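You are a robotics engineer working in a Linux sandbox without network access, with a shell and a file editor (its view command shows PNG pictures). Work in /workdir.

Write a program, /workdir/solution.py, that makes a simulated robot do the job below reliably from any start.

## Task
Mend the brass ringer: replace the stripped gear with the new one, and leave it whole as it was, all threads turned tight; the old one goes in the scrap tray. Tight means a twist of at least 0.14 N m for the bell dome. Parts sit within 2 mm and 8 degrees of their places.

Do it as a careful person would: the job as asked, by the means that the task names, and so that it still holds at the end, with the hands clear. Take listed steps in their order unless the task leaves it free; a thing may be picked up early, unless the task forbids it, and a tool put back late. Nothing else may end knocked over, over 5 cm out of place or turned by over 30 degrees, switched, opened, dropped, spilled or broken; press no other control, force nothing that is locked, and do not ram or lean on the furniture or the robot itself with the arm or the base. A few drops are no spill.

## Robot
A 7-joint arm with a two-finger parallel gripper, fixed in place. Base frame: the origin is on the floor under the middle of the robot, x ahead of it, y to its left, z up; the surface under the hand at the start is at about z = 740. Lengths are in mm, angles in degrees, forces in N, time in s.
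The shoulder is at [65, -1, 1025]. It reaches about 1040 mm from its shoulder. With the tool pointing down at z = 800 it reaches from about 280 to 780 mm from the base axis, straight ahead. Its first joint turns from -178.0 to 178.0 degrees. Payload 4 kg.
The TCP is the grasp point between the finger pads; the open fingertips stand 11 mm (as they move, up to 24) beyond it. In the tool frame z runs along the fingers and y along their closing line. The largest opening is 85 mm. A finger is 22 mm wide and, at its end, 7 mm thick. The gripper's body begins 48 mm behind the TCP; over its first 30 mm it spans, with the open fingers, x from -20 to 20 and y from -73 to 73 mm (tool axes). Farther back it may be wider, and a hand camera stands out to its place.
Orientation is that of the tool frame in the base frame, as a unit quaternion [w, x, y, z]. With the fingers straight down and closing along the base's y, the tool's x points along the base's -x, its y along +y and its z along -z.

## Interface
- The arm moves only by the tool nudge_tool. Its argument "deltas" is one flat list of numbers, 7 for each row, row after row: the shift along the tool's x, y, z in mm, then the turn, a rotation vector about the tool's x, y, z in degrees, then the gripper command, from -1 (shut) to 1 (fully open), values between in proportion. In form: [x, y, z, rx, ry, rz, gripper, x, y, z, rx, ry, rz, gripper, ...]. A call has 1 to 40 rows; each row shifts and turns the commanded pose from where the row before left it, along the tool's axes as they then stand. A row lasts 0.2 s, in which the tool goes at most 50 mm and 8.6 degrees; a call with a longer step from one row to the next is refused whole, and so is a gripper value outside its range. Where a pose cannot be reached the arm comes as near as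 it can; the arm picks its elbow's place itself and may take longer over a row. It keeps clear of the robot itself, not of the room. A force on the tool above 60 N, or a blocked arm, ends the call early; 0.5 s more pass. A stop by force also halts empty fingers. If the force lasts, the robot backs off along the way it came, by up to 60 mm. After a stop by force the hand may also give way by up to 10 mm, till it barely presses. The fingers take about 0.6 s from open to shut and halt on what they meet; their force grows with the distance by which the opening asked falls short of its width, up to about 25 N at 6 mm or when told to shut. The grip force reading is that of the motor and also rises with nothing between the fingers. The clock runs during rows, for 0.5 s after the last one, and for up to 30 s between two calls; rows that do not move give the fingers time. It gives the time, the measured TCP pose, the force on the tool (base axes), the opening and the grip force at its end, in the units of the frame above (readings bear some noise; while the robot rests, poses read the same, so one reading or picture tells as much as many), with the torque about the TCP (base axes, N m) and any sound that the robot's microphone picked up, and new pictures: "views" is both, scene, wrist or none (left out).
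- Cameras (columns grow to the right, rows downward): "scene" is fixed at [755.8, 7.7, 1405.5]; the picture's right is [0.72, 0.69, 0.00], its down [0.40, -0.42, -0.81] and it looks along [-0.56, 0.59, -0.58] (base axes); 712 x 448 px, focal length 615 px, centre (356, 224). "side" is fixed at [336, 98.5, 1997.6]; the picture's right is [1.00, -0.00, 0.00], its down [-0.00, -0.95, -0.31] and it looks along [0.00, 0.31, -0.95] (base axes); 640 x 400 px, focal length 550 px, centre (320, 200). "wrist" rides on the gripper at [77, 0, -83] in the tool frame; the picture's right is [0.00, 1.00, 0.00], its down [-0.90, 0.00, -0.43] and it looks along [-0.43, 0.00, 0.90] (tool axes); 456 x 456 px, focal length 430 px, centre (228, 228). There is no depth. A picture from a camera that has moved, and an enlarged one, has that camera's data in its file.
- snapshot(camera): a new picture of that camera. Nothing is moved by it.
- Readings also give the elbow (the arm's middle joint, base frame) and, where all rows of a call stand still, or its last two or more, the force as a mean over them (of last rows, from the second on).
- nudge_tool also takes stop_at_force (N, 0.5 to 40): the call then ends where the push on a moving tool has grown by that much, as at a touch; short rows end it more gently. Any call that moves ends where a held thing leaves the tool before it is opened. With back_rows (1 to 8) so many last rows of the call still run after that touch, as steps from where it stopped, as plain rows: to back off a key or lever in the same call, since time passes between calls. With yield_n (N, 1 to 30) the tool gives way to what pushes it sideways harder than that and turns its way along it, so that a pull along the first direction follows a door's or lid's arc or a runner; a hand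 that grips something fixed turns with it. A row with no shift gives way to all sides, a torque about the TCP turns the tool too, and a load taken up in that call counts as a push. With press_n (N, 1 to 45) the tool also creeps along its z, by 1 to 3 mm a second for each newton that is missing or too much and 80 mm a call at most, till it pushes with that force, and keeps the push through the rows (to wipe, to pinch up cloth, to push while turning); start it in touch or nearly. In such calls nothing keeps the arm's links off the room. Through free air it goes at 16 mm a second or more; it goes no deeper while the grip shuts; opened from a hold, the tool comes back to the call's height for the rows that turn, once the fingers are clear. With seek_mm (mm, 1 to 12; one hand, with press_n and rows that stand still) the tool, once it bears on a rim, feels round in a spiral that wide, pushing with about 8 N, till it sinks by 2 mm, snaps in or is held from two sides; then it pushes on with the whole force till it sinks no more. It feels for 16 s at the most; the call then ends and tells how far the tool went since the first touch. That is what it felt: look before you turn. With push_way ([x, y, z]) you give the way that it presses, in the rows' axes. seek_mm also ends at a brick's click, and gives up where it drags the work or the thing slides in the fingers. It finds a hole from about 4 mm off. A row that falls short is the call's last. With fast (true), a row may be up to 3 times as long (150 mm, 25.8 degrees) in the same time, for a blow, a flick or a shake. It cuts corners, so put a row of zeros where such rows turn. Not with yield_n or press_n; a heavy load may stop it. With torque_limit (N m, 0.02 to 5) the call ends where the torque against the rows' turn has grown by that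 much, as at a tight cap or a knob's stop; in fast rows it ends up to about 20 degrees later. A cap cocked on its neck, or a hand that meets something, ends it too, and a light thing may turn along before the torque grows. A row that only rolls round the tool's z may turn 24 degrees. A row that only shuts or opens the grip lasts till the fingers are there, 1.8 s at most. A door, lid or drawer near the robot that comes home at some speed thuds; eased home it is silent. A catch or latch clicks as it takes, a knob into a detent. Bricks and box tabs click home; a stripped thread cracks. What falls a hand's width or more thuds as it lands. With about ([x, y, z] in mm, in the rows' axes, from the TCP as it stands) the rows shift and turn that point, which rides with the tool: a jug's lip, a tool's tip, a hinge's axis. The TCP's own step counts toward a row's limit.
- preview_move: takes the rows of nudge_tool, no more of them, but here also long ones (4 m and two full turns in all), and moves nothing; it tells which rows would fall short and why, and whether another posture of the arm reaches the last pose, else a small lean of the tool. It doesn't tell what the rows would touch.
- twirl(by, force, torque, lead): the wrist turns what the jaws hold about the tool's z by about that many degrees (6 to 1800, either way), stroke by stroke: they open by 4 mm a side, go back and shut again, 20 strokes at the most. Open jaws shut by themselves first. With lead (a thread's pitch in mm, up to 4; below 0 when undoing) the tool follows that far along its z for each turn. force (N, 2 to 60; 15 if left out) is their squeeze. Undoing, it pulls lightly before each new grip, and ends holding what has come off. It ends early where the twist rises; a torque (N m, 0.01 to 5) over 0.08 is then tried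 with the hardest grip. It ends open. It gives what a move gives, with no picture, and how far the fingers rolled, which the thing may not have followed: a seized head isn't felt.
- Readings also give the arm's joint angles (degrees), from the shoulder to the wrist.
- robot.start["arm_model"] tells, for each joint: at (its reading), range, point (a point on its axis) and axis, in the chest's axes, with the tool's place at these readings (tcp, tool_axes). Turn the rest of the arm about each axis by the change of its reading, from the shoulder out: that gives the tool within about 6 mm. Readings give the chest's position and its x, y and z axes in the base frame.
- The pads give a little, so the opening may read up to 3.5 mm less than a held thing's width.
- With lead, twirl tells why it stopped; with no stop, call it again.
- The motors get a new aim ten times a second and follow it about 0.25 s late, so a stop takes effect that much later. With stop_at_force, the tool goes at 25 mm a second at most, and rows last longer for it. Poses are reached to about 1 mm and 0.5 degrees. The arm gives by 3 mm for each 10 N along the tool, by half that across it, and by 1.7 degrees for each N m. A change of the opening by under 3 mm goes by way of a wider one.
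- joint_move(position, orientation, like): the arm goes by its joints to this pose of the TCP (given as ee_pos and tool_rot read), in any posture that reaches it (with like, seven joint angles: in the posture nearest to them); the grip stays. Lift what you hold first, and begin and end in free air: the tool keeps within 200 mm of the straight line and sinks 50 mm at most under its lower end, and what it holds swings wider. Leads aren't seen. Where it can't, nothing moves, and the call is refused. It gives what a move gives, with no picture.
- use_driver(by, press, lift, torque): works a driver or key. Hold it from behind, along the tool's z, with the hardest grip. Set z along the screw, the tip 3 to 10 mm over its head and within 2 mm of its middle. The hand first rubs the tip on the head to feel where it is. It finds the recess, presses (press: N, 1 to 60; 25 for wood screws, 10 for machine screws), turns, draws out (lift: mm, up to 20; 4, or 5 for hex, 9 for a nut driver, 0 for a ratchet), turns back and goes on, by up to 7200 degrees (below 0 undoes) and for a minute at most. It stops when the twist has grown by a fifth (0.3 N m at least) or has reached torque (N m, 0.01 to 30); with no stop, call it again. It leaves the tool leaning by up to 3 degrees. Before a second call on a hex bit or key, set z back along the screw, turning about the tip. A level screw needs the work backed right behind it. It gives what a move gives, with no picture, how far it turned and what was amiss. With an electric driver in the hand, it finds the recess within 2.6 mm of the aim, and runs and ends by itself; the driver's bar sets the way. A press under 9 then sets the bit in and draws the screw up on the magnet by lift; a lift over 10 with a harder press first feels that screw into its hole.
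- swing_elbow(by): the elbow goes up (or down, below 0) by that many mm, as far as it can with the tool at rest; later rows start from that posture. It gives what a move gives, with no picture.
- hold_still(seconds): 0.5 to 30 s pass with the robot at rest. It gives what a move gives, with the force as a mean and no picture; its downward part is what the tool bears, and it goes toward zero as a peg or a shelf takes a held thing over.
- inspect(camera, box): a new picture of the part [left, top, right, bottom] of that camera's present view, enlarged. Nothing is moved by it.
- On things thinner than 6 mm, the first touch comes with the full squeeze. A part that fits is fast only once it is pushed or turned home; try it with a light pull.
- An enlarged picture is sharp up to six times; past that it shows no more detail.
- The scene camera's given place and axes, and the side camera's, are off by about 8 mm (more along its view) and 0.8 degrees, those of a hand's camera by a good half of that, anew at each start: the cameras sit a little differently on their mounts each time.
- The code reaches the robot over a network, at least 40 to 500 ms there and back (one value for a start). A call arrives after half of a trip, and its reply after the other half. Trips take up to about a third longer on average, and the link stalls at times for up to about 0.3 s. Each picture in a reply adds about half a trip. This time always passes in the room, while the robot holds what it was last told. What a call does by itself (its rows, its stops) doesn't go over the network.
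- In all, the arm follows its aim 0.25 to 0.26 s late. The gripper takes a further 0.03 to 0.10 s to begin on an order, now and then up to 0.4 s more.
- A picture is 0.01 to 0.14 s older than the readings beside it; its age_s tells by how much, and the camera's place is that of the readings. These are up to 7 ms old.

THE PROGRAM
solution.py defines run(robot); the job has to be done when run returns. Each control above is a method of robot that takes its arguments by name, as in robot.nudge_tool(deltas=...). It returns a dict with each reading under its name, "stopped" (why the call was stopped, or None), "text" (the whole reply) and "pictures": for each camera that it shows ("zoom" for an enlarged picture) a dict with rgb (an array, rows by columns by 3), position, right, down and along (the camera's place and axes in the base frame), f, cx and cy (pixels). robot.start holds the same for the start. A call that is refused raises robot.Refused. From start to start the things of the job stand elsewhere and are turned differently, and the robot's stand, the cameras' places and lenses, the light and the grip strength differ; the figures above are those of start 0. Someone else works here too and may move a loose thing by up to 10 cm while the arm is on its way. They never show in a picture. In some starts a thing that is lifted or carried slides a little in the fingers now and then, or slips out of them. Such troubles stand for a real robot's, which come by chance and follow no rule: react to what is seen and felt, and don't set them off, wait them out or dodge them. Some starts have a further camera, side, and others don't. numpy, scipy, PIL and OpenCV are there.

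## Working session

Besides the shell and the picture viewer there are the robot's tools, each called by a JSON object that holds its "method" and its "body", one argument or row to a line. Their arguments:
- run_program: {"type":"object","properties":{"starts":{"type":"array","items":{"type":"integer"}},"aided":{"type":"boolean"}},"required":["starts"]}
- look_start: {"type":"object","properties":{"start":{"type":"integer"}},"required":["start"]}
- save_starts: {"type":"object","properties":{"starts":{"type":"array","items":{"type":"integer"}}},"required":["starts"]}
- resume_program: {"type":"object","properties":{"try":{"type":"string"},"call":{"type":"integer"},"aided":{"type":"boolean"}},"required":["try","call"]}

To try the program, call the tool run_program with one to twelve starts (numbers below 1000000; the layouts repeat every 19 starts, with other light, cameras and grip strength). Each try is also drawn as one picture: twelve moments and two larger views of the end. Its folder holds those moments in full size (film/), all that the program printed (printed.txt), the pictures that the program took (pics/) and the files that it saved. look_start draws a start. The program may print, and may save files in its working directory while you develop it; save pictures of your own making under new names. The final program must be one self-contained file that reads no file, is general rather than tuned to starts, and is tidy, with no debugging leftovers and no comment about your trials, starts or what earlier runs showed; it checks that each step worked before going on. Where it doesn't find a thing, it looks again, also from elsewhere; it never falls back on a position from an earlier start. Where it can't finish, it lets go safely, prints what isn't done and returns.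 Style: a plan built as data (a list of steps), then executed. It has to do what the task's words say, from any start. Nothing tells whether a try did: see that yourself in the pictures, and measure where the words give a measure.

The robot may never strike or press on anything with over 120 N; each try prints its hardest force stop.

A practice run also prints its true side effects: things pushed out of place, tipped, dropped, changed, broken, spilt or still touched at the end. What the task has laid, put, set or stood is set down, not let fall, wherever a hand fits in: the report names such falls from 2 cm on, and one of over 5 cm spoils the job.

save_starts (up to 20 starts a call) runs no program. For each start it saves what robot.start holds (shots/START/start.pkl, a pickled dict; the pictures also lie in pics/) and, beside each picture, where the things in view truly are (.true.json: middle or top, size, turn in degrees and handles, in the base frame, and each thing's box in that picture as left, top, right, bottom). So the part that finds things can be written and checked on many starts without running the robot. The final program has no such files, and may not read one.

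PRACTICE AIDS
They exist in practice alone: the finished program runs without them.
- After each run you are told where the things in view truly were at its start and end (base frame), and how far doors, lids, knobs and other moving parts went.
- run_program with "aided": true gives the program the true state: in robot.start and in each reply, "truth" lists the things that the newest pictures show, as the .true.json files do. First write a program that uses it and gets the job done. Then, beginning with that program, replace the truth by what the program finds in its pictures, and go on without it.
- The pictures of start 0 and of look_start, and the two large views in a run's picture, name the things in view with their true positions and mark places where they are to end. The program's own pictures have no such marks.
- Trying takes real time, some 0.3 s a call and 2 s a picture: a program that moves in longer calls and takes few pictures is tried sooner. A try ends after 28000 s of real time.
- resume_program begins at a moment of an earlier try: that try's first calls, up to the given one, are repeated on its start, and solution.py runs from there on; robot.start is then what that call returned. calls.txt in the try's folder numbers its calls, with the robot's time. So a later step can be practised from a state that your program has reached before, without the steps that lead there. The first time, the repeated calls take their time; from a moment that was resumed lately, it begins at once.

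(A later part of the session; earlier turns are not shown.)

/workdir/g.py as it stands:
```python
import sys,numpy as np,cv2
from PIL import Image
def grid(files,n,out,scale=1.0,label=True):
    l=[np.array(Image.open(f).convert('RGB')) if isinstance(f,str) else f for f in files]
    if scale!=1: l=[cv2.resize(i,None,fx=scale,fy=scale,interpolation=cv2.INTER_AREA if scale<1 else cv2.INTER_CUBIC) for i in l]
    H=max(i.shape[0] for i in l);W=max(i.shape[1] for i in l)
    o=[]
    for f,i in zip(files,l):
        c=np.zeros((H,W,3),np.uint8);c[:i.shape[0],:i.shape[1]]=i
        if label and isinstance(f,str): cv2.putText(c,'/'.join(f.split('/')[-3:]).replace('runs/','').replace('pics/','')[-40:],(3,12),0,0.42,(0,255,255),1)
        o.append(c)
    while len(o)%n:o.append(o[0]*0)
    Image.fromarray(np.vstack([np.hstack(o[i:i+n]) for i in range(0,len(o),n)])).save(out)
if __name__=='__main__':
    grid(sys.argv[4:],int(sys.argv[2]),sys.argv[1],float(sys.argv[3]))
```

```bash
cd /workdir && sed -n 420,800p sol.py
```

```text
            shading = cv2.morphologyEx(colours[..., 1], cv2.MORPH_GRADIENT, np.ones((3, 3)))
            score *= (inside > np.median(cue) + 0.2) * np.minimum(percentile_filter(shading, 20, 9) / 0.08, 1) ** 2
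        scores.append(score)
    score = np.sort(scores, 0)[-2:].min(0)
    peaks = (score > 0.05) & (score == cv2.dilate(score, np.ones((15, 15))))
    return list(grid[peaks][np.argsort(-score[peaks])])


def redness(view, points):
    colours = view.colours(points[None])[0]
    return float(np.median(colours[:, 0] - colours[:, 2]))


def table_texture(view, grid):
    """The fine pattern that a view shows on a level grid, and where that is faint enough to be bare table."""
    shade = view.colours(grid).mean(-1)
    pattern = blur(shade, 1) - blur(shade, 3.5)
    return pattern, view.shows(grid) & (abs(pattern) < 0.075)


def texture_matches(views, centre, reach):
    """For each two views, the pixels at which they show the same patches of the table."""
    step, half = 0.8, 16
    grid, slack = level_grid(centre, 190, step), int(reach / step) + 1
    patterns, plain = zip(*(table_texture(view, grid) for view in views))
    usable = [cv2.erode(mask.astype(np.uint8), np.ones((2 * half + 5,) * 2)) for mask in plain]
    places = range(half + slack, len(grid) - half - slack, 20)
    for i, j in itertools.combinations(range(len(views)), 2):
        pairs = []
        for row, col in itertools.product(places, places):
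            if not (usable[i][row, col] and usable[j][row, col]):
                continue
            patch, field = (np.clip(patterns[k][row - r:row + r + 1, col - r:col + r + 1], -0.075, 0.075)
                            for k, r in ((i, half), (j, half + slack)))
            score = cv2.matchTemplate(field, patch, cv2.TM_CCOEFF_NORMED)
            _, best, _, (u, v) = cv2.minMaxLoc(score)
            if best > 0.55 and 0 < u < 2 * slack and 0 < v < 2 * slack:
                du, dv = ((a - c) / (2 * (a - 2 * b + c) - 1e-9) for a, b, c in (score[v, u - 1:u + 2], score[v - 1:v + 2, u]))
                pairs.append([grid[row, col], grid[row, col] + step * np.array([u - slack + du, v - slack + dv, 0])])
        if pairs:
            first, second = np.swapaxes(pairs, 0, 1)
            yield views[i], views[i].project(first), views[j], views[j].project(second)


def calibrate(views, centre):
    """How the wrist camera sits on its mount, and the table's height: what makes the views agree on the table."""
    def disagreement(guess):
        for view in views:
            view.remount(guess)
        z = centre[2] + guess[6]
        gaps = [(a.on_level(at_a, z) - b.on_level(at_b, z))[:, :2].ravel() for a, at_a, b, at_b in matches]
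        return np.concatenate(gaps + [guess / [30, 30, 30, 5, 5, 5, 100]])

    guess = np.zeros(7)
    for reach, loss in ((28, "soft_l1"), (6, "cauchy"), (3, "cauchy")):
        matches = list(texture_matches(views, centre + UP * guess[6], reach))
        guess = least_squares(disagreement, guess, loss=loss, f_scale=0.3).x
        gaps = abs(disagreement(guess))
    if len(gaps) < 200 or np.median(gaps) > 0.5:
        raise Setback("the views do not agree on the table")
    return guess[:6], centre[2] + guess[6]


def bare_table(views, grid):
    """Where on a grid at the table's level two views show the same faint pattern, so that nothing stands there."""
    layers = []
    for view in views:
        pattern, plain = table_texture(view, grid)
        layers.append((pattern, blur(pattern ** 2, 5) + 1e-9, cv2.erode(plain.astype(np.uint8), np.ones((9, 9))) > 0))
    bare = np.zeros(grid.shape[:2], bool)
    for (a, power_a, plain_a), (b, power_b, plain_b) in itertools.combinations(layers, 2):
        bare |= plain_a & plain_b & (blur(a * b, 5) > 0.6 * np.sqrt(power_a * power_b))
    kernel = np.ones((13, 13), np.uint8)
    return cv2.morphologyEx(cv2.morphologyEx(bare.astype(np.uint8), cv2.MORPH_OPEN, kernel), cv2.MORPH_CLOSE, kernel)


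# ---------------------------------------------------------------- the robot

class Arm:
    """Moves the tool to poses in the base frame, and takes pictures with its camera."""

    def __init__(self, robot):
        self.robot = robot
        self.grip = 1.0
        self.held = None
        self.offset = np.zeros(3)       # from the tool's readings to the frame of the camera's
        self.note(robot.start)
        self.base = np.add(robot.start["chest position"], robot.start["arm_model"]["point"][0]) * FLAT
        self.mount = np.zeros(6)
        self.lens = View(robot.start["pictures"]["wrist"])
        self.camera_on_tool = self.tool.inverse() * self.lens.given

    def note(self, reply):
        w, x, y, z = reply["tool_rot"]
        self.tool = Pose(self.offset + reply["ee_pos"], Rotation.from_quat([x, y, z, w]).as_matrix())
        self.gap = reply["finger_gap"]
        self.wrist_roll = reply["joint angles"][6]
        self.reply = reply
        if self.held and self.gap < self.held.width - 6:
            lost, self.held = self.held, None
            raise Setback(f"the {lost.name} has left the fingers")
        return reply.get("stopped")

    def nudge(self, rows, **options):
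        """Run rows of shifts and turns in the tool's axes. Returns why they stopped early, if they did."""
        for first in range(0, len(rows), 40):
            deltas = [float(value) for row in rows[first:first + 40] for value in (*row, self.grip)]
            stopped = self.note(self.robot.nudge_tool(deltas=deltas, **options))
            if stopped:
                return stopped
        return None

    def azimuth(self, point):
        return heading_of(point - self.base)

    def roll(self, point, heading):
        """About how far the last joint is turned when the hand has this heading at a point."""
        return wrap(heading - self.azimuth(point))

    def easy_heading(self, point, heading):
        """The heading nearest to this one that the wrist can take at a point."""
        return self.azimuth(point) + np.clip(self.roll(point, heading), -ROLL_RANGE, ROLL_RANGE)

    def go(self, pos, rot=None, step=40.0, **options):
        """Move on an arc round the base, and roll the hand the way round that its last joint allows."""
        def polar(pos, rot):
            lean = swing(-UP, rot[:, 2])
            roll = self.roll(pos, heading_of(turn(-lean) @ rot[:, 0]))
            return np.array([self.azimuth(pos), length((pos - self.base) * FLAT), pos[2], roll, *lean])

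        start = polar(self.tool.pos, self.tool.rot)
        start[3] = self.wrist_roll + wrap(start[3] - self.wrist_roll)
        change = polar(pos, self.tool.rot if rot is None else rot) - start
        if abs(wrap(change[3])) < 10:
            change[3] = wrap(change[3])
        distance = length([np.radians(change[0]) * (start[1] + max(change[1], 0)), *change[1:3]])
        count = int(np.ceil(max(distance / step, (abs(change[0] + change[3]) + length(change[4:])) / 8, 1)))
        rows, here = [], self.tool
        for k in range(1, count + 1):
            azimuth, radius, z, roll, *lean = start + change * k / count
            there = Pose(self.base + radius * toward(azimuth) + UP * z, turn(lean) @ hand_down(azimuth + roll))
            rows.append([*here.local(there.pos), *Rotation.from_matrix(here.rot.T @ there.rot).as_rotvec(degrees=True)])
            here = there
        return self.nudge(rows, **options)

    def reach(self, pos, rot=None, step=40.0, **options):
        """A move that has to arrive."""
        stopped = self.go(pos, rot, step, **options)
        if stopped or length(pos - self.tool.pos) > 10:
            raise Setback(f"the hand did not get to {np.round(pos)} ({stopped or 'out of reach'})")

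    def settle(self, pos, tolerance):
        """Take out the small error that a move leaves."""
        for _ in range(5):
            error = pos - self.tool.pos
            if length(error * [1, 1, 0.4]) < tolerance:
                return
            self.go(self.tool.pos + 0.7 * error)

    def fingers(self, gap):
        self.grip = float(np.clip(gap / 42.5 - 1, -1, 1))
        self.nudge([[0] * 6] * 2)

    def look(self):
        return View(self.robot.snapshot(camera="wrist")["pictures"]["wrist"], self.mount)

    def zoom(self, point, radius):
        """An enlarged picture of the space round a point."""
        lens = self.lens
        lens.given = self.tool * self.camera_on_tool
        lens.remount(self.mount)
        size = int(np.clip(2 * radius * lens.scale(point), lens.size.min() / 6, lens.size.min()))
        left, top = (int(v) for v in np.clip(lens.project(point) - size / 2, 0, lens.size - size))
        reply = self.robot.inspect(camera="wrist", box=[left, top, left + size, top + size])
        return View(reply["pictures"]["zoom"], self.mount)


# ---------------------------------------------------------------- the job

LEANS = np.array([tilt * toward(h) for tilt in (16, 32, 46) for h in np.arange(0.0, 360, 720 / tilt ** 0.9)])
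MAP_HALF = 480


class Job:
    """What is known of the bench, and the steps of the work."""

    def __init__(self, robot):
        self.robot = robot
        self.arm = Arm(robot)
        self.table = ROUGH_TABLE_Z
        self.ringer = None
        self.places = {}        # where each loose thing was last seen or put
        self.grasp = None       # the held part's pose in the tool's frame

    # ---- getting about

    def above(self, point, height):
        return point * FLAT + UP * (self.table + height)

    def rise(self, height=TRAVEL):
        """Draw the hand back along its own axis, slowly at first, till it is this high."""
        arm = self.arm
        for most, step in ((30, 4), (400, 20)):
            way = min((self.table + height - arm.tool.pos[2]) / max(-arm.tool.axis[2], 0.5), most)
            if way > 3:
                arm.reach(arm.tool.pos - way * arm.tool.axis, step=step)

    def travel(self, point, rot, height=TRAVEL):
        self.rise(height)
        self.arm.reach(self.above(point, height), rot, 25 if self.arm.held else 40)

    def in_reach(self, points):
        return abs(length((points - self.arm.base) * FLAT) - 490) < 230

    def work_heading(self):
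        """The heading at which the fingers close across the line from post to pin."""
        yaw = self.ringer.yaw
        return yaw if abs(self.arm.roll(self.ringer.pos, yaw)) < ROLL_RANGE - 10 else yaw + 180

    def seat(self, part):
        return self.ringer * Pose(np.array(part.seat, float), LEVEL)

    # ---- the ringer and the table

    def domes_in(self, view):
        """Where a picture seems to show the dome on the ringer, likeliest first."""
        spots = [spot for spot in blobs(DOME, [view], UP * (self.table + 88), 850) if self.in_reach(spot)][:5]
        poses = [fit(DOME, [view], Pose(spot + 9 * UP, LEVEL), (24, 24, 0), (9, 9, 9, 0.1, 0.1, 0.1)) for spot in spots]
        ranked = sorted(enumerate(poses), key=lambda entry: 0.08 * entry[0] - entry[1].match)
        return [pose for _, pose in ranked if pose.match > SEEN]

    def dome_sightings(self):
        """Guesses at the dome's place: from the fixed cameras, and then from all round the robot."""
        arm = self.arm
        cameras = [name for name in ("scene", "side") if name in self.robot.start["pictures"]]
        for azimuth in [None] + sorted(np.arange(-100.0, 101, 40), key=lambda a: abs(a - arm.azimuth(arm.tool.pos))):
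            views = []
            if azimuth is not None:
                self.travel(arm.base + 460 * toward(azimuth), hand_down(azimuth + ROLL_RANGE), OVERVIEW)
                views.append(arm.look())
            views += [View(self.robot.snapshot(camera=name)["pictures"][name]) for name in cameras]
            for view in views:
                yield from self.domes_in(view)[:1]

    def find_dome(self):
        for guess in self.dome_sightings():
            guess.pos = self.above(guess.pos, 97)
            heading = self.arm.azimuth(guess.pos) + 135 * np.sign(self.arm.wrist_roll)
            views = self.two_views(guess.pos, heading, OVERVIEW, partial(self.arm.zoom, guess.pos, 80))
            dome = fit(DOME, views, guess, (36, 36, 14), (9, 9, 9, 0.1, 0.1, 0.1))
            if dome.match > 0.55 and abs(dome.pos[2] - guess.pos[2]) < 25:
                return dome
        raise Stuck("the ringer is nowhere to be seen")

    def survey(self):
        """Look at the ringer from all sides, for the camera's mount, the ringer's place and a map of the table."""
        arm = self.arm
        dome, sense = self.find_dome(), np.sign(arm.wrist_roll)
        views, offsets = [], []
        for roll, height, pitch in ((135, 260, 0), (45, 260, 0), (-45, 260, 0), (-135, 260, 0), (-90, 170, 20), (90, 170, -20)):
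            arm.reach(self.above(dome.pos, height), hand_down(arm.azimuth(dome.pos) + sense * roll, pitch))
            views.append(arm.look())
            offsets.append(views[-1].given.pos - arm.tool.place(CAMERA))
        arm.mount, self.table = calibrate(views, self.above(dome.pos, 0))
        arm.offset = arm.offset + np.mean(offsets, 0)
        arm.note(arm.reply)

        dome = fit(DOME, views, Pose(self.above(dome.pos, 97), LEVEL), (16, 16, 0), (9, 9, 2, 0.1, 0.1, 0.1))
        yaws = turn(np.arange(0.0, 360, 1.5)[:, None] * UP)
        stand, = likeliest(stand_edges, views, Pose(self.above(dome.pos, 0), LEVEL), np.zeros((1, 3)), yaws, 1.0)
        self.ringer = refine(stand_edges, views, stand, (0.02, 0.02, 0.02, 0.01, 0.01, 3), (2, 1.5, 1, 1))
        if dome.match < SEEN:
            raise Setback("the ringer does not look as it should")
        self.places = {DOME: dome, STRIKER: self.seat(STRIKER), OLD_GEAR: self.seat(OLD_GEAR)}

        self.survey_views = views
        self.map = level_grid(self.ringer.pos, MAP_HALF, 1.0)
        self.bare = bare_table(views, self.map)
        self.table_redness = redness(views[0], self.map[(self.bare > 0) & views[0].shows(self.map)][::20])

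    def distance_to(self, mask):
        """For each point of the map, how far it is from the nearest one that is marked."""
        return cv2.distanceTransform((mask == 0).astype(np.uint8), cv2.DIST_L2, 5)

    def known_ground(self):
        """The map's points that are bare table or lie under the ringer or a thing that has been seen."""
        known = (self.bare > 0) | np.all(abs(self.ringer.local(self.map))[..., :2] < (60, 55), -1)
        for thing, pose in self.places.items():
            known |= length((self.map - pose.pos) * FLAT) < 1.3 * thing.radius + 10
        return known

    def free_spot(self, part):
        """A place on the bare table near the ringer with room all round."""
        room = np.minimum(self.distance_to(self.bare == 0), length(self.map - self.ringer.pos) - 65)
        for thing, pose in self.places.items():
            if thing is not part:
                room = np.minimum(room, length((self.map - pose.pos) * FLAT) - 1.3 * thing.radius)
        worth = np.minimum(room, part.radius + 32) - 0.06 * length(self.map - self.ringer.pos)
        best = np.unravel_index(np.where(self.in_reach(self.map), worth, -99).argmax(), room.shape)
        if room[best] < part.radius + 8:
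            raise Stuck(f"there is no room on the table for the {part.name}")
        return self.map[best]

    # ---- finding loose things

    def two_views(self, point, heading, height, take_picture):
        rot, views = hand_down(self.arm.easy_heading(point, heading)), []
        for side in (-40, 40):
            self.travel(point + side * rot[:, 1], rot, height)
            views.append(take_picture())
        return views

    def spots(self, thing, views):
        """Where these views seem to show a thing, on the table or in the ringer's cup."""
        off_table = self.distance_to(self.known_ground())
        on_table = []
        for spot in blobs(thing, views, self.above(self.ringer.pos, 0.8 * thing.height), MAP_HALF - 10):
            col, row, _ = np.round(spot - self.map[0, 0]).astype(int)
            if off_table[row, col] < thing.radius + 15 and self.in_reach(spot):
                on_table.append(self.above(spot, thing.height))
        in_cup = blobs(thing, views, self.above(self.ringer.pos, CUP_FLOOR + thing.height), 50) if thing.width else []
        for spot in on_table[:8] + in_cup[:2]:
            pose = Pose(spot, LEVEL)
            if any(view.shows(spot) and self.has_colour(thing, pose, view) for view in views):
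                yield pose

    def has_colour(self, thing, pose, view):
        low, high = thing.tint
        return low < redness(view, pose.place(circle(0.6 * thing.radius, 0, 24)[:, 0])) - self.table_redness < high

    def guesses(self, thing):
        """Where to look for a thing: where it was, then what shows from ever farther places over the table."""
        if thing in self.places:
            yield self.places[thing]
        else:
            yield from itertools.islice(self.spots(thing, self.survey_views), 2)
        last, visited = self.places.get(thing, self.ringer).pos, []
        for count in range(10):
            if count % 2 == 0:
                places = self.map[::16, ::16][self.known_ground()[::16, ::16]]
                places = [p for p in places[self.in_reach(places)] if all(length(p - v) > 150 for v in visited)]
                if not places:
                    return
                visited.append(min(places, key=lambda p: length((p - last) * FLAT)))
            heading = self.arm.easy_heading(visited[-1], self.ringer.yaw + 180 * count)
            views = self.two_views(visited[-1] + 40 * toward(heading), heading, LOOKOUT, self.arm.look)
            self.bare |= bare_table(views, self.map)
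            yield from itertools.islice(self.spots(thing, views), 3)

    def measure(self, thing, guess):
        """The pose of a thing from two close views, or None if it is not near the guess."""
        away = (guess.pos - self.ringer.pos) * FLAT
        heading = heading_of(away) if 25 < length(away) < 90 else self.work_heading()
        height = max(TRAVEL, guess.pos[2] - self.table + 90) if thing.width else LOOKOUT - 50
        slack = 5 + 0.2 * thing.radius
        views = self.two_views(guess.pos, heading, height, partial(self.arm.zoom, guess.pos, 1.3 * thing.radius + 12))
        start, spread = Pose(guess.pos, turn(UP * guess.yaw)), (5, 5, 5, 10, 10, 10)
        pose = fit(thing, views, start, (slack, slack, 4.5), spread)
        if pose.match < 0.6 and thing.radius < 20:
            leaning = fit(thing, views, start, (slack, slack, 4.5) if thing.radius < 10 else (4, 4, 4.5), spread, LEANS)
            pose = max(pose, leaning, key=lambda p: p.match)
        return pose if pose.match > SEEN and self.has_colour(thing, pose, views[0]) else None

    def locate(self, thing):
        for guess in self.guesses(thing):
            pose = self.measure(thing, guess)
            if pose:
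                self.places[thing] = pose
                return pose
        raise Stuck(f"the {thing.name} is nowhere to be seen")

    # ---- handling parts

    def clearest(self, part, choices):
        """Of (tool pose, cost) pairs, the pose that best keeps the open hand off everything but the part."""
        solid = [self.ringer.place(RINGER_SOLID)]
        solid += [pose.place(thing.solid()) for thing, pose in self.places.items() if thing is not part]
        depth = self.distance_to(self.known_ground())[::12, ::12]
        unknown = (self.map[::12, ::12] + UP * np.minimum(1.7 * depth, 265)[..., None])[depth > 10]
        near = choices[0][0].pos
        solid, unknown = (points[length((points - near) * FLAT) < 170] for points in (np.concatenate(solid), unknown))
```

```bash
cd /workdir && sed -n 800,1200p sol.py; cat dev_tail.py; cat u.py
```

```text
        solid, unknown = (points[length((points - near) * FLAT) < 170] for points in (np.concatenate(solid), unknown))
        boxes = hand_boxes(part.width + OPENING)
        corners = np.array([(x, y, box[4]) for box in boxes for x in box[:2] for y in box[2:4]])

        def cost(choice):
            tool, cost = choice
            gaps = np.append(clearances(boxes, tool.local(solid)), 2 * (tool.place(corners)[:, 2].min() - self.table))
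            doubt = np.clip(10 - clearances(boxes[4:], tool.local(unknown)), 0, 20)
            return cost + np.square(np.maximum(4 - gaps, 0)).sum() + 0.1 * np.maximum(12 - gaps, 0).sum() + 0.1 * doubt.sum()

        return min(choices, key=cost)[0]

    def choose_grasp(self, part, pose):
        """The tool's pose for taking a part: square to its axis where there is room, and leaning where not."""
        upright = turn(swing(UP, pose.axis)) if pose.tilt > 4 and part is not DOME else LEVEL
        waist = pose.place(-part.waist * UP)
        best = pose.yaw if part is STRIKER else self.work_heading()
        choices = []
        for heading, pitch in lattice(best + np.arange(0, 360, 15), (0, -10, 10, -20, 20, -30, 30)):
            rot = upright @ hand_down(heading, pitch)
            pos = waist - rot[:, 2] * (fingertip(part.width) - part.bite + part.waist)
            if abs(self.arm.roll(pos, heading)) < ROLL_RANGE:
                askew = abs(wrap(heading - best, 180)) / (8 if part is STRIKER else 90)
                rolling = abs(wrap(heading - self.work_heading())) / 150
                choices.append((Pose(pos, rot), askew + rolling + abs(pitch) / 6 + length(swing(-UP, rot[:, 2])) / 15))
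        return self.clearest(part, choices)

    def approach(self, tool, distance):
        """Come in along the tool's axis till this far short of a pose."""
        way = (self.table + TRAVEL - tool.pos[2]) / -tool.axis[2]
        self.travel(tool.pos - way * tool.axis, tool.rot)
        if way > distance + 20:
            self.arm.reach(tool.pos - (distance + 20) * tool.axis, tool.rot, 20)
        self.arm.reach(tool.pos - distance * tool.axis, tool.rot, 5, stop_at_force=6)

    def take(self, part):
        """Find a part, grip it and lift it."""
        arm = self.arm
        if arm.held is part:
            return
        pose = self.locate(part)
        tool = self.choose_grasp(part, pose)
        arm.fingers(part.width + OPENING)
        self.approach(tool, 28)
        seen = fit(part, [arm.zoom(pose.pos, 1.3 * part.radius + 6)], pose, (2.1, 2.1, 0), (2, 2, 0.05, 0.1, 0.1, 5), spin=6)
        if seen.match < 0.7 * min(pose.match, 0.6):
            raise Setback(f"the {part.name} is no longer where it was")
        tool.pos = tool.pos + seen.pos - pose.pos
        arm.settle(tool.pos - 28 * tool.axis, 1.0)
        arm.go(tool.pos, step=3, stop_at_force=4)
        if length(arm.tool.pos - tool.pos) > 2.5:
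            raise Setback(f"the fingers met something on their way to the {part.name}")
        arm.fingers(0)
        if abs(arm.gap - part.width) > 3:
            arm.fingers(part.width + OPENING)
            raise Setback(f"the fingers closed on {arm.gap:.0f} mm, not on the {part.name}")
        self.hold(part, seen)
        self.rise()

    def hold(self, part, pose):
        self.arm.held = part
        self.grasp = self.arm.tool.inverse() * pose
        self.grasp.pos[1] = 0

    def see_held(self):
        """Measure the held part, which may have slid in the fingers, and return its pose."""
        arm, part = self.arm, self.arm.held
        guess = arm.tool * self.grasp
        views = [arm.zoom(guess.pos - UP * part.height / 3, 1.2 * part.radius + 8)]
        lean = 0.1 if part is DOME else 5
        pose = fit(part, views, guess, (2.1, 1.1, 0), (2, 1, 0.5, 0.1, lean, 5), spin=6, frame=arm.tool.rot)
        if pose.match < SEEN + 0.15:
            leans = lattice([0], [0] if part is DOME else np.arange(-24, 25, 12), [0])
            slid = fit(part, views, guess, (5, 1.1, 9), (3, 1, 3, 0.1, lean, 5), leans, 6, arm.tool.rot)
            pose = max(pose, slid, key=lambda p: p.match)
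        if pose.match > 0.3:
            self.grasp = arm.tool.inverse() * pose
        return arm.tool * self.grasp

    def tool_for(self, top, heading):
        """The tool's pose that holds the part upright with its top at a point."""
        rot = hand_down(heading)
        axis = rot @ self.grasp.axis
        if length(swing(axis, UP)) > 2.5:
            rot = turn(swing(axis, UP)) @ rot
        return Pose(top - rot @ self.grasp.pos, rot)

    def release(self):
        arm, part = self.arm, self.arm.held
        self.places[part], arm.held = arm.tool * self.grasp, None
        arm.fingers(part.width + OPENING)
        self.rise()

    def put_down(self, floor):
        """Lower the held part onto a point, till it is felt to stand, and let go."""
        arm, part = self.arm, self.arm.held
        headings = [h for h in self.work_heading() + np.arange(0, 360, 15) if abs(arm.roll(floor, h)) < ROLL_RANGE]
        tool = self.clearest(part, [(self.tool_for(floor + UP * part.height, h), abs(wrap(h - self.work_heading())) / 150)
                                    for h in headings])
        self.approach(tool, 16)
        arm.go(tool.pos - 6 * UP, step=1.5, stop_at_force=3)
        if arm.tool.pos[2] - tool.pos[2] > 8:
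            raise Setback(f"something is in the way of the {part.name}")
        self.release()

    # ---- the steps

    def check_supplies(self):
        self.locate(TRAY)
        self.locate(NEW_GEAR)

    def grip_dome(self, top, roll):
        """Bring the open fingers round the dome on the ringer, whose top is this high."""
        arm = self.arm
        pos = self.above(self.ringer.pos, top - DOME.bite + fingertip(DOME.width))
        tool = Pose(pos, hand_down(arm.azimuth(pos) + roll))
        arm.fingers(DOME.width + OPENING + 4)
        if length(arm.tool.pos - pos) > 12:
            self.approach(tool, 0)
        arm.reach(tool.pos, tool.rot)
        arm.settle(pos, 0.8)

    def unscrew_dome(self):
        """Turn the dome back stroke by stroke, till a light pull brings it away."""
        arm, rise = self.arm, 0.0
        for _ in range(10):
            self.grip_dome(97 + rise, -ROLL_RANGE)
            arm.fingers(0)
            if abs(arm.gap - DOME.width) > 3:
                raise Setback("the fingers did not close on the dome")
            self.hold(DOME, Pose(self.above(self.ringer.pos, 97 + rise), LEVEL))
            arm.nudge([[0, 0, -THREAD_PITCH / 36, 0, 0, -10]] * 30, torque_limit=0.8, yield_n=3)
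            rise = min(rise + THREAD_PITCH * 300 / 360, THREAD_DEPTH)
            low = arm.tool.pos[2]
            arm.nudge([[0, 0, -0.7, 0, 0, 0]] * 10, stop_at_force=6, yield_n=2)
            if arm.tool.pos[2] - low > 5:
                return self.rise()
            arm.held = None
        raise Stuck("the dome does not come off")

    def set_aside(self, part):
        self.take(part)
        self.put_down(self.free_spot(part))

    def in_tray(self, pose):
        return np.all(abs(self.places[TRAY].local(pose.pos))[:2] < (45, 35))

    def scrap(self, part):
        self.take(part)
        tray = self.locate(TRAY)
        self.put_down(self.above(tray.pos, TRAY_FLOOR))
        gear = self.locate(part)
        if not self.in_tray(gear):
            raise Setback(f"the {part.name} is not in the tray")

    def inspect_pin(self):
        """Measure the post and the bare pin from close to where the parts will be put on."""
        cup = self.ringer * Pose(UP * CUP_Z, LEVEL)
        self.arm.fingers(85)
        self.approach(Pose(self.above(self.seat(NEW_GEAR).pos, 118), hand_down(self.work_heading())), 0)
        views = [self.arm.zoom(cup.pos + 4 * UP, 32)]
        shifts = lattice(*[np.arange(-1.5, 1.6, 0.25)] * 2, [-0.6, 0, 0.6])
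        cup, = likeliest(cup_edges, views, cup, shifts, LEVEL[None], 0.25)
        cup = refine(cup_edges, views, cup, (1, 1, 0.5, 0.01, 0.01, 0.5), (0.5, 0.4, 0.3, 0.3))
        if cup.match < 0.35:
            raise Setback("the bare pin is not to be seen")
        self.ringer = cup * Pose(-UP * CUP_Z, LEVEL)

    def held_squarely(self, part):
        """Whether the part sits in the fingers so that they can put it on the ringer."""
        askew = wrap(heading_of(self.grasp.rot[:, 0]), 180) if part is STRIKER else 0
        depth = fingertip(part.width) - self.grasp.pos[2]
        return (length(swing(-UP, self.grasp.axis)) < 7 and abs(askew) < 25 and abs(self.grasp.pos[0]) < 6
                and depth < part.bite + 1.6)

    def put_on(self, part):
        """Lower a part onto its pin or post, giving way sideways, and try round about if it lands on the tip."""
        arm, seat = self.arm, self.seat(part)
        self.take(part)
        self.see_held()
        if not self.held_squarely(part):
            self.put_down(self.free_spot(part))
            self.take(part)
        heading = self.work_heading()
        if part is STRIKER:
            heading += wrap(heading_of(self.grasp.rot[:, 0]), 180)
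        hover = seat.pos + UP * (part.lift + 4)
        self.approach(self.tool_for(hover + 6 * UP, heading), 0)
        for miss in [np.zeros(3)] * 2 + [1.2 * toward(heading + h) for h in (0.0, 180, 90, 270)]:
            for _ in range(4):
                pose = self.see_held()
                error = hover + miss - pose.pos
                if length(error * FLAT) < 0.45 and error[2] < 1.5 and pose.tilt < 3:
                    break
                tool = self.tool_for(hover + miss, heading)
                arm.go(tool.pos, tool.rot, 3) if pose.tilt >= 3 else arm.go(arm.tool.pos + error * [0.8, 0.8, 1], step=3)
            arm.go(arm.tool.pos - UP * (pose.pos[2] - seat.pos[2] + 3), step=0.7, stop_at_force=7, yield_n=1.5)
            proud = (arm.tool * self.grasp).pos[2] - seat.pos[2]
            if proud < 1.8:
                return self.release()
            arm.go(arm.tool.pos + UP * (part.lift + 4 - proud), step=2)
        raise Setback(f"the {part.name} does not go on")

    def fit_part(self, part):
        self.put_on(part)
        pose, seat = self.locate(part), self.seat(part)
        if length(pose.pos - seat.pos) > 2 or pose.tilt > 6:
            raise Setback(f"the {part.name} does not sit in its place")

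    def holds_twist(self):
        """Whether the dome stands a twist of TIGHT without turning on."""
        arm = self.arm
        arm.fingers(0)
        held = False
        for _ in range(30):
            arm.nudge([[0, 0, 0, 0, 0, 0.4]] + [[0] * 6] * 2)
            held = arm.reply["ft_torque"][2] > TIGHT
            if held:
                break
        arm.fingers(DOME.width + OPENING + 4)
        return held

    def tighten_dome(self):
        arm, sunk = self.arm, 0.0
        for _ in range(8):
            self.grip_dome(97 + THREAD_DEPTH - sunk, 60)
            stopped = arm.note(self.robot.twirl(by=560, force=15, lead=THREAD_PITCH, torque=TIGHT + 0.02))
            sunk = min(sunk + abs(arm.reply["fingers rolled"]) / 360 * THREAD_PITCH, THREAD_DEPTH)
            if stopped:
                self.grip_dome(97 + THREAD_DEPTH - sunk, 0)
                if self.holds_twist():
                    break
        else:
            raise Stuck("the dome does not come tight")
        self.rise()
        self.places[DOME] = Pose(self.above(self.ringer.pos, 97), LEVEL)
        if abs(self.locate(DOME).pos[2] - self.table - 97) > 2:
            raise Stuck("the dome has bound before it was down")

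    def withdraw(self):
        self.arm.fingers(85)
        self.rise(LOOKOUT)

    def let_go(self):
        """Leave things safe after giving up."""
        try:
            if self.arm.held:
                self.rise()
                self.put_down(self.free_spot(self.arm.held))
            self.rise(LOOKOUT)
        except (Setback, Stuck, self.robot.Refused) as trouble:
            print(f"While letting go: {trouble}")


PLAN = [
    ("survey the ringer", Job.survey),
    ("find the scrap tray and the new gear", Job.check_supplies),
    ("unscrew the dome", Job.unscrew_dome),
    ("set the dome aside", Job.set_aside, DOME),
    ("set the striker aside", Job.set_aside, STRIKER),
    ("put the stripped gear in the scrap tray", Job.scrap, OLD_GEAR),
    ("inspect the bare pin", Job.inspect_pin),
    ("fit the new gear", Job.fit_part, NEW_GEAR),
    ("fit the striker", Job.fit_part, STRIKER),
    ("put the dome on", Job.fit_part, DOME),
    ("screw the dome tight", Job.tighten_dome),
    ("take the hand away", Job.withdraw),
]


def carry_out(job, words, action, *things):
    """Do one step, trying again after setbacks. Returns whether it is done."""
    for _ in range(TRIES):
        try:
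            action(job, *things)
            return True
        except (Setback, job.robot.Refused) as trouble:
            print(f"{words}: {trouble}")
        except Stuck as trouble:
            print(f"{words}: {trouble}")
            break
    return False


def run(robot):
    job = Job(robot)
    for done, step in enumerate(PLAN):
        if not carry_out(job, *step):
            job.let_go()
            print("Not done: " + "; ".join(words for words, *_ in PLAN[done:]))
            return
    print("The ringer is mended.")


# ---- development logging (not part of the final program)
import time as _time, pickle as _pickle, traceback as _tb
np.set_printoptions(suppress=True, linewidth=200, precision=2)
_LOG = open('log.txt', 'w')
def log(*a): _print(*a, file=_LOG, flush=True)
class _Robot:
    def __init__(s, robot): s._r = robot; s.start = robot.start; s.Refused = robot.Refused; s.n = 0; s.truth = {}
    def __getattr__(s, name):
        f = getattr(s._r, name)
        def call(**kw):
            s.n += 1; r = f(**kw)
            for t in r.get('truth') or []: s.truth[t['name']] = t
            o = {k: v for k, v in kw.items() if k != 'deltas'}
            if name in ('snapshot', 'inspect'):
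                log(f'  #{s.n}', name, [(t['name'], t.get('centre'), t.get('tilt'), t.get('yaw')) for t in r.get('truth') or [] if 'gear' in t['name'] or 'bell' in t['name']])
            else:
                log(f'  #{s.n}', r['time'], name[:5], len(kw.get('deltas', [])) // 7, o or '', r['ee_pos'], 'F', r['contact_force'], 'Tz', r['ft_torque'][2], 'gap', r['finger_gap'], 'j7', r['joint angles'][6], r.get('fingers rolled', ''), (r['stopped'] or '')[:90])
            return r
        return call
def _show(v):
    if isinstance(v, Pose): return f'<{v.pos} tilt {min(v.tilt,180-v.tilt):.1f} yaw {v.yaw:.1f} m {v.match:.2f}>'
    if isinstance(v, Thing): return v.name
    if isinstance(v, (np.ndarray, float, bool, np.bool_, tuple)): return str(v)[:90]
    return '' if v is not None else 'None'
def _wrap(owner, name, n=2):
    f = owner[name] if isinstance(owner, dict) else getattr(owner, name)
    def g(*a, **k):
        t = _time.process_time(); r = f(*a, **k)
        log(name, *[_show(v) for v in a[:n]], '->', _show(r), f'{_time.process_time()-t:.1f}s' * (isinstance(owner, dict))); return r
    owner.__setitem__(name, g) if isinstance(owner, dict) else setattr(owner, name, g)
for _n, _k in (('fit', 3), ('calibrate', 0)): _wrap(globals(), _n, _k)
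for _n in ('measure', 'choose_grasp', 'free_spot', 'see_held', 'held_squarely', 'holds_twist'): _wrap(Job, _n)
_carry_out = carry_out
def carry_out(job, words, *a):
    log('=====', words, job.robot.n)
    try: return _carry_out(job, words, *a)
    except Exception: print(_tb.format_exc()[-900:]); return False
    finally:
        log('ringer', _show(job.ringer), 'table', job.table, 'offset', job.arm.offset, 'mount', list(job.arm.mount.round(3)))
        state = {k: v for k, v in vars(job).items() if k not in ('robot', 'arm', 'places', 'survey_views', 'map', 'ringer', 'grasp')}
        _pickle.dump(dict(state=state, mount=job.arm.mount, offset=job.arm.offset, ringer=job.ringer and (job.ringer.pos, job.ringer.rot)), open('state.pkl', 'wb'))
_print = print
def print(*a): _print(*a); log('PRINT', *a)
_run = run
def run(robot): _run(_Robot(robot))
from sol import *
import pickle,glob,json,time,os
from g import grid
from PIL import Image
np.set_printoptions(suppress=True,linewidth=200,precision=2)
M0=np.array([1.97,-3.12,-5.07,-0.17,0.11,-0.2])
def V(f,M=M0): return View(pickle.load(open(f,'rb'))['pic'],M)
def PV(f,M=np.zeros(6)):
    d=json.load(open(f[:-4]+'.json')); d['rgb']=np.array(Image.open(f).convert('RGB')); return View(d,M)
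def rgb(v): return (v.tone-20).astype(np.uint8)
def draw(v,model,p,k=1,im=None):
    if im is None: im=cv2.resize(rgb(v),None,fx=k,fy=k,interpolation=cv2.INTER_CUBIC)
    for q in v.project(p.place(model(p.local(v.eye.pos),True)[:,0])): cv2.circle(im,tuple(int(round(t)) for t in (q+.5)*k-.5),1,(255,0,255),-1)
    return im
def truth(s):
    T={}
    for f in glob.glob(f'shots/{s}/pics/*.true.json'):
        for t in json.load(open(f))['things']: T[t['name']]=t
    return T
```

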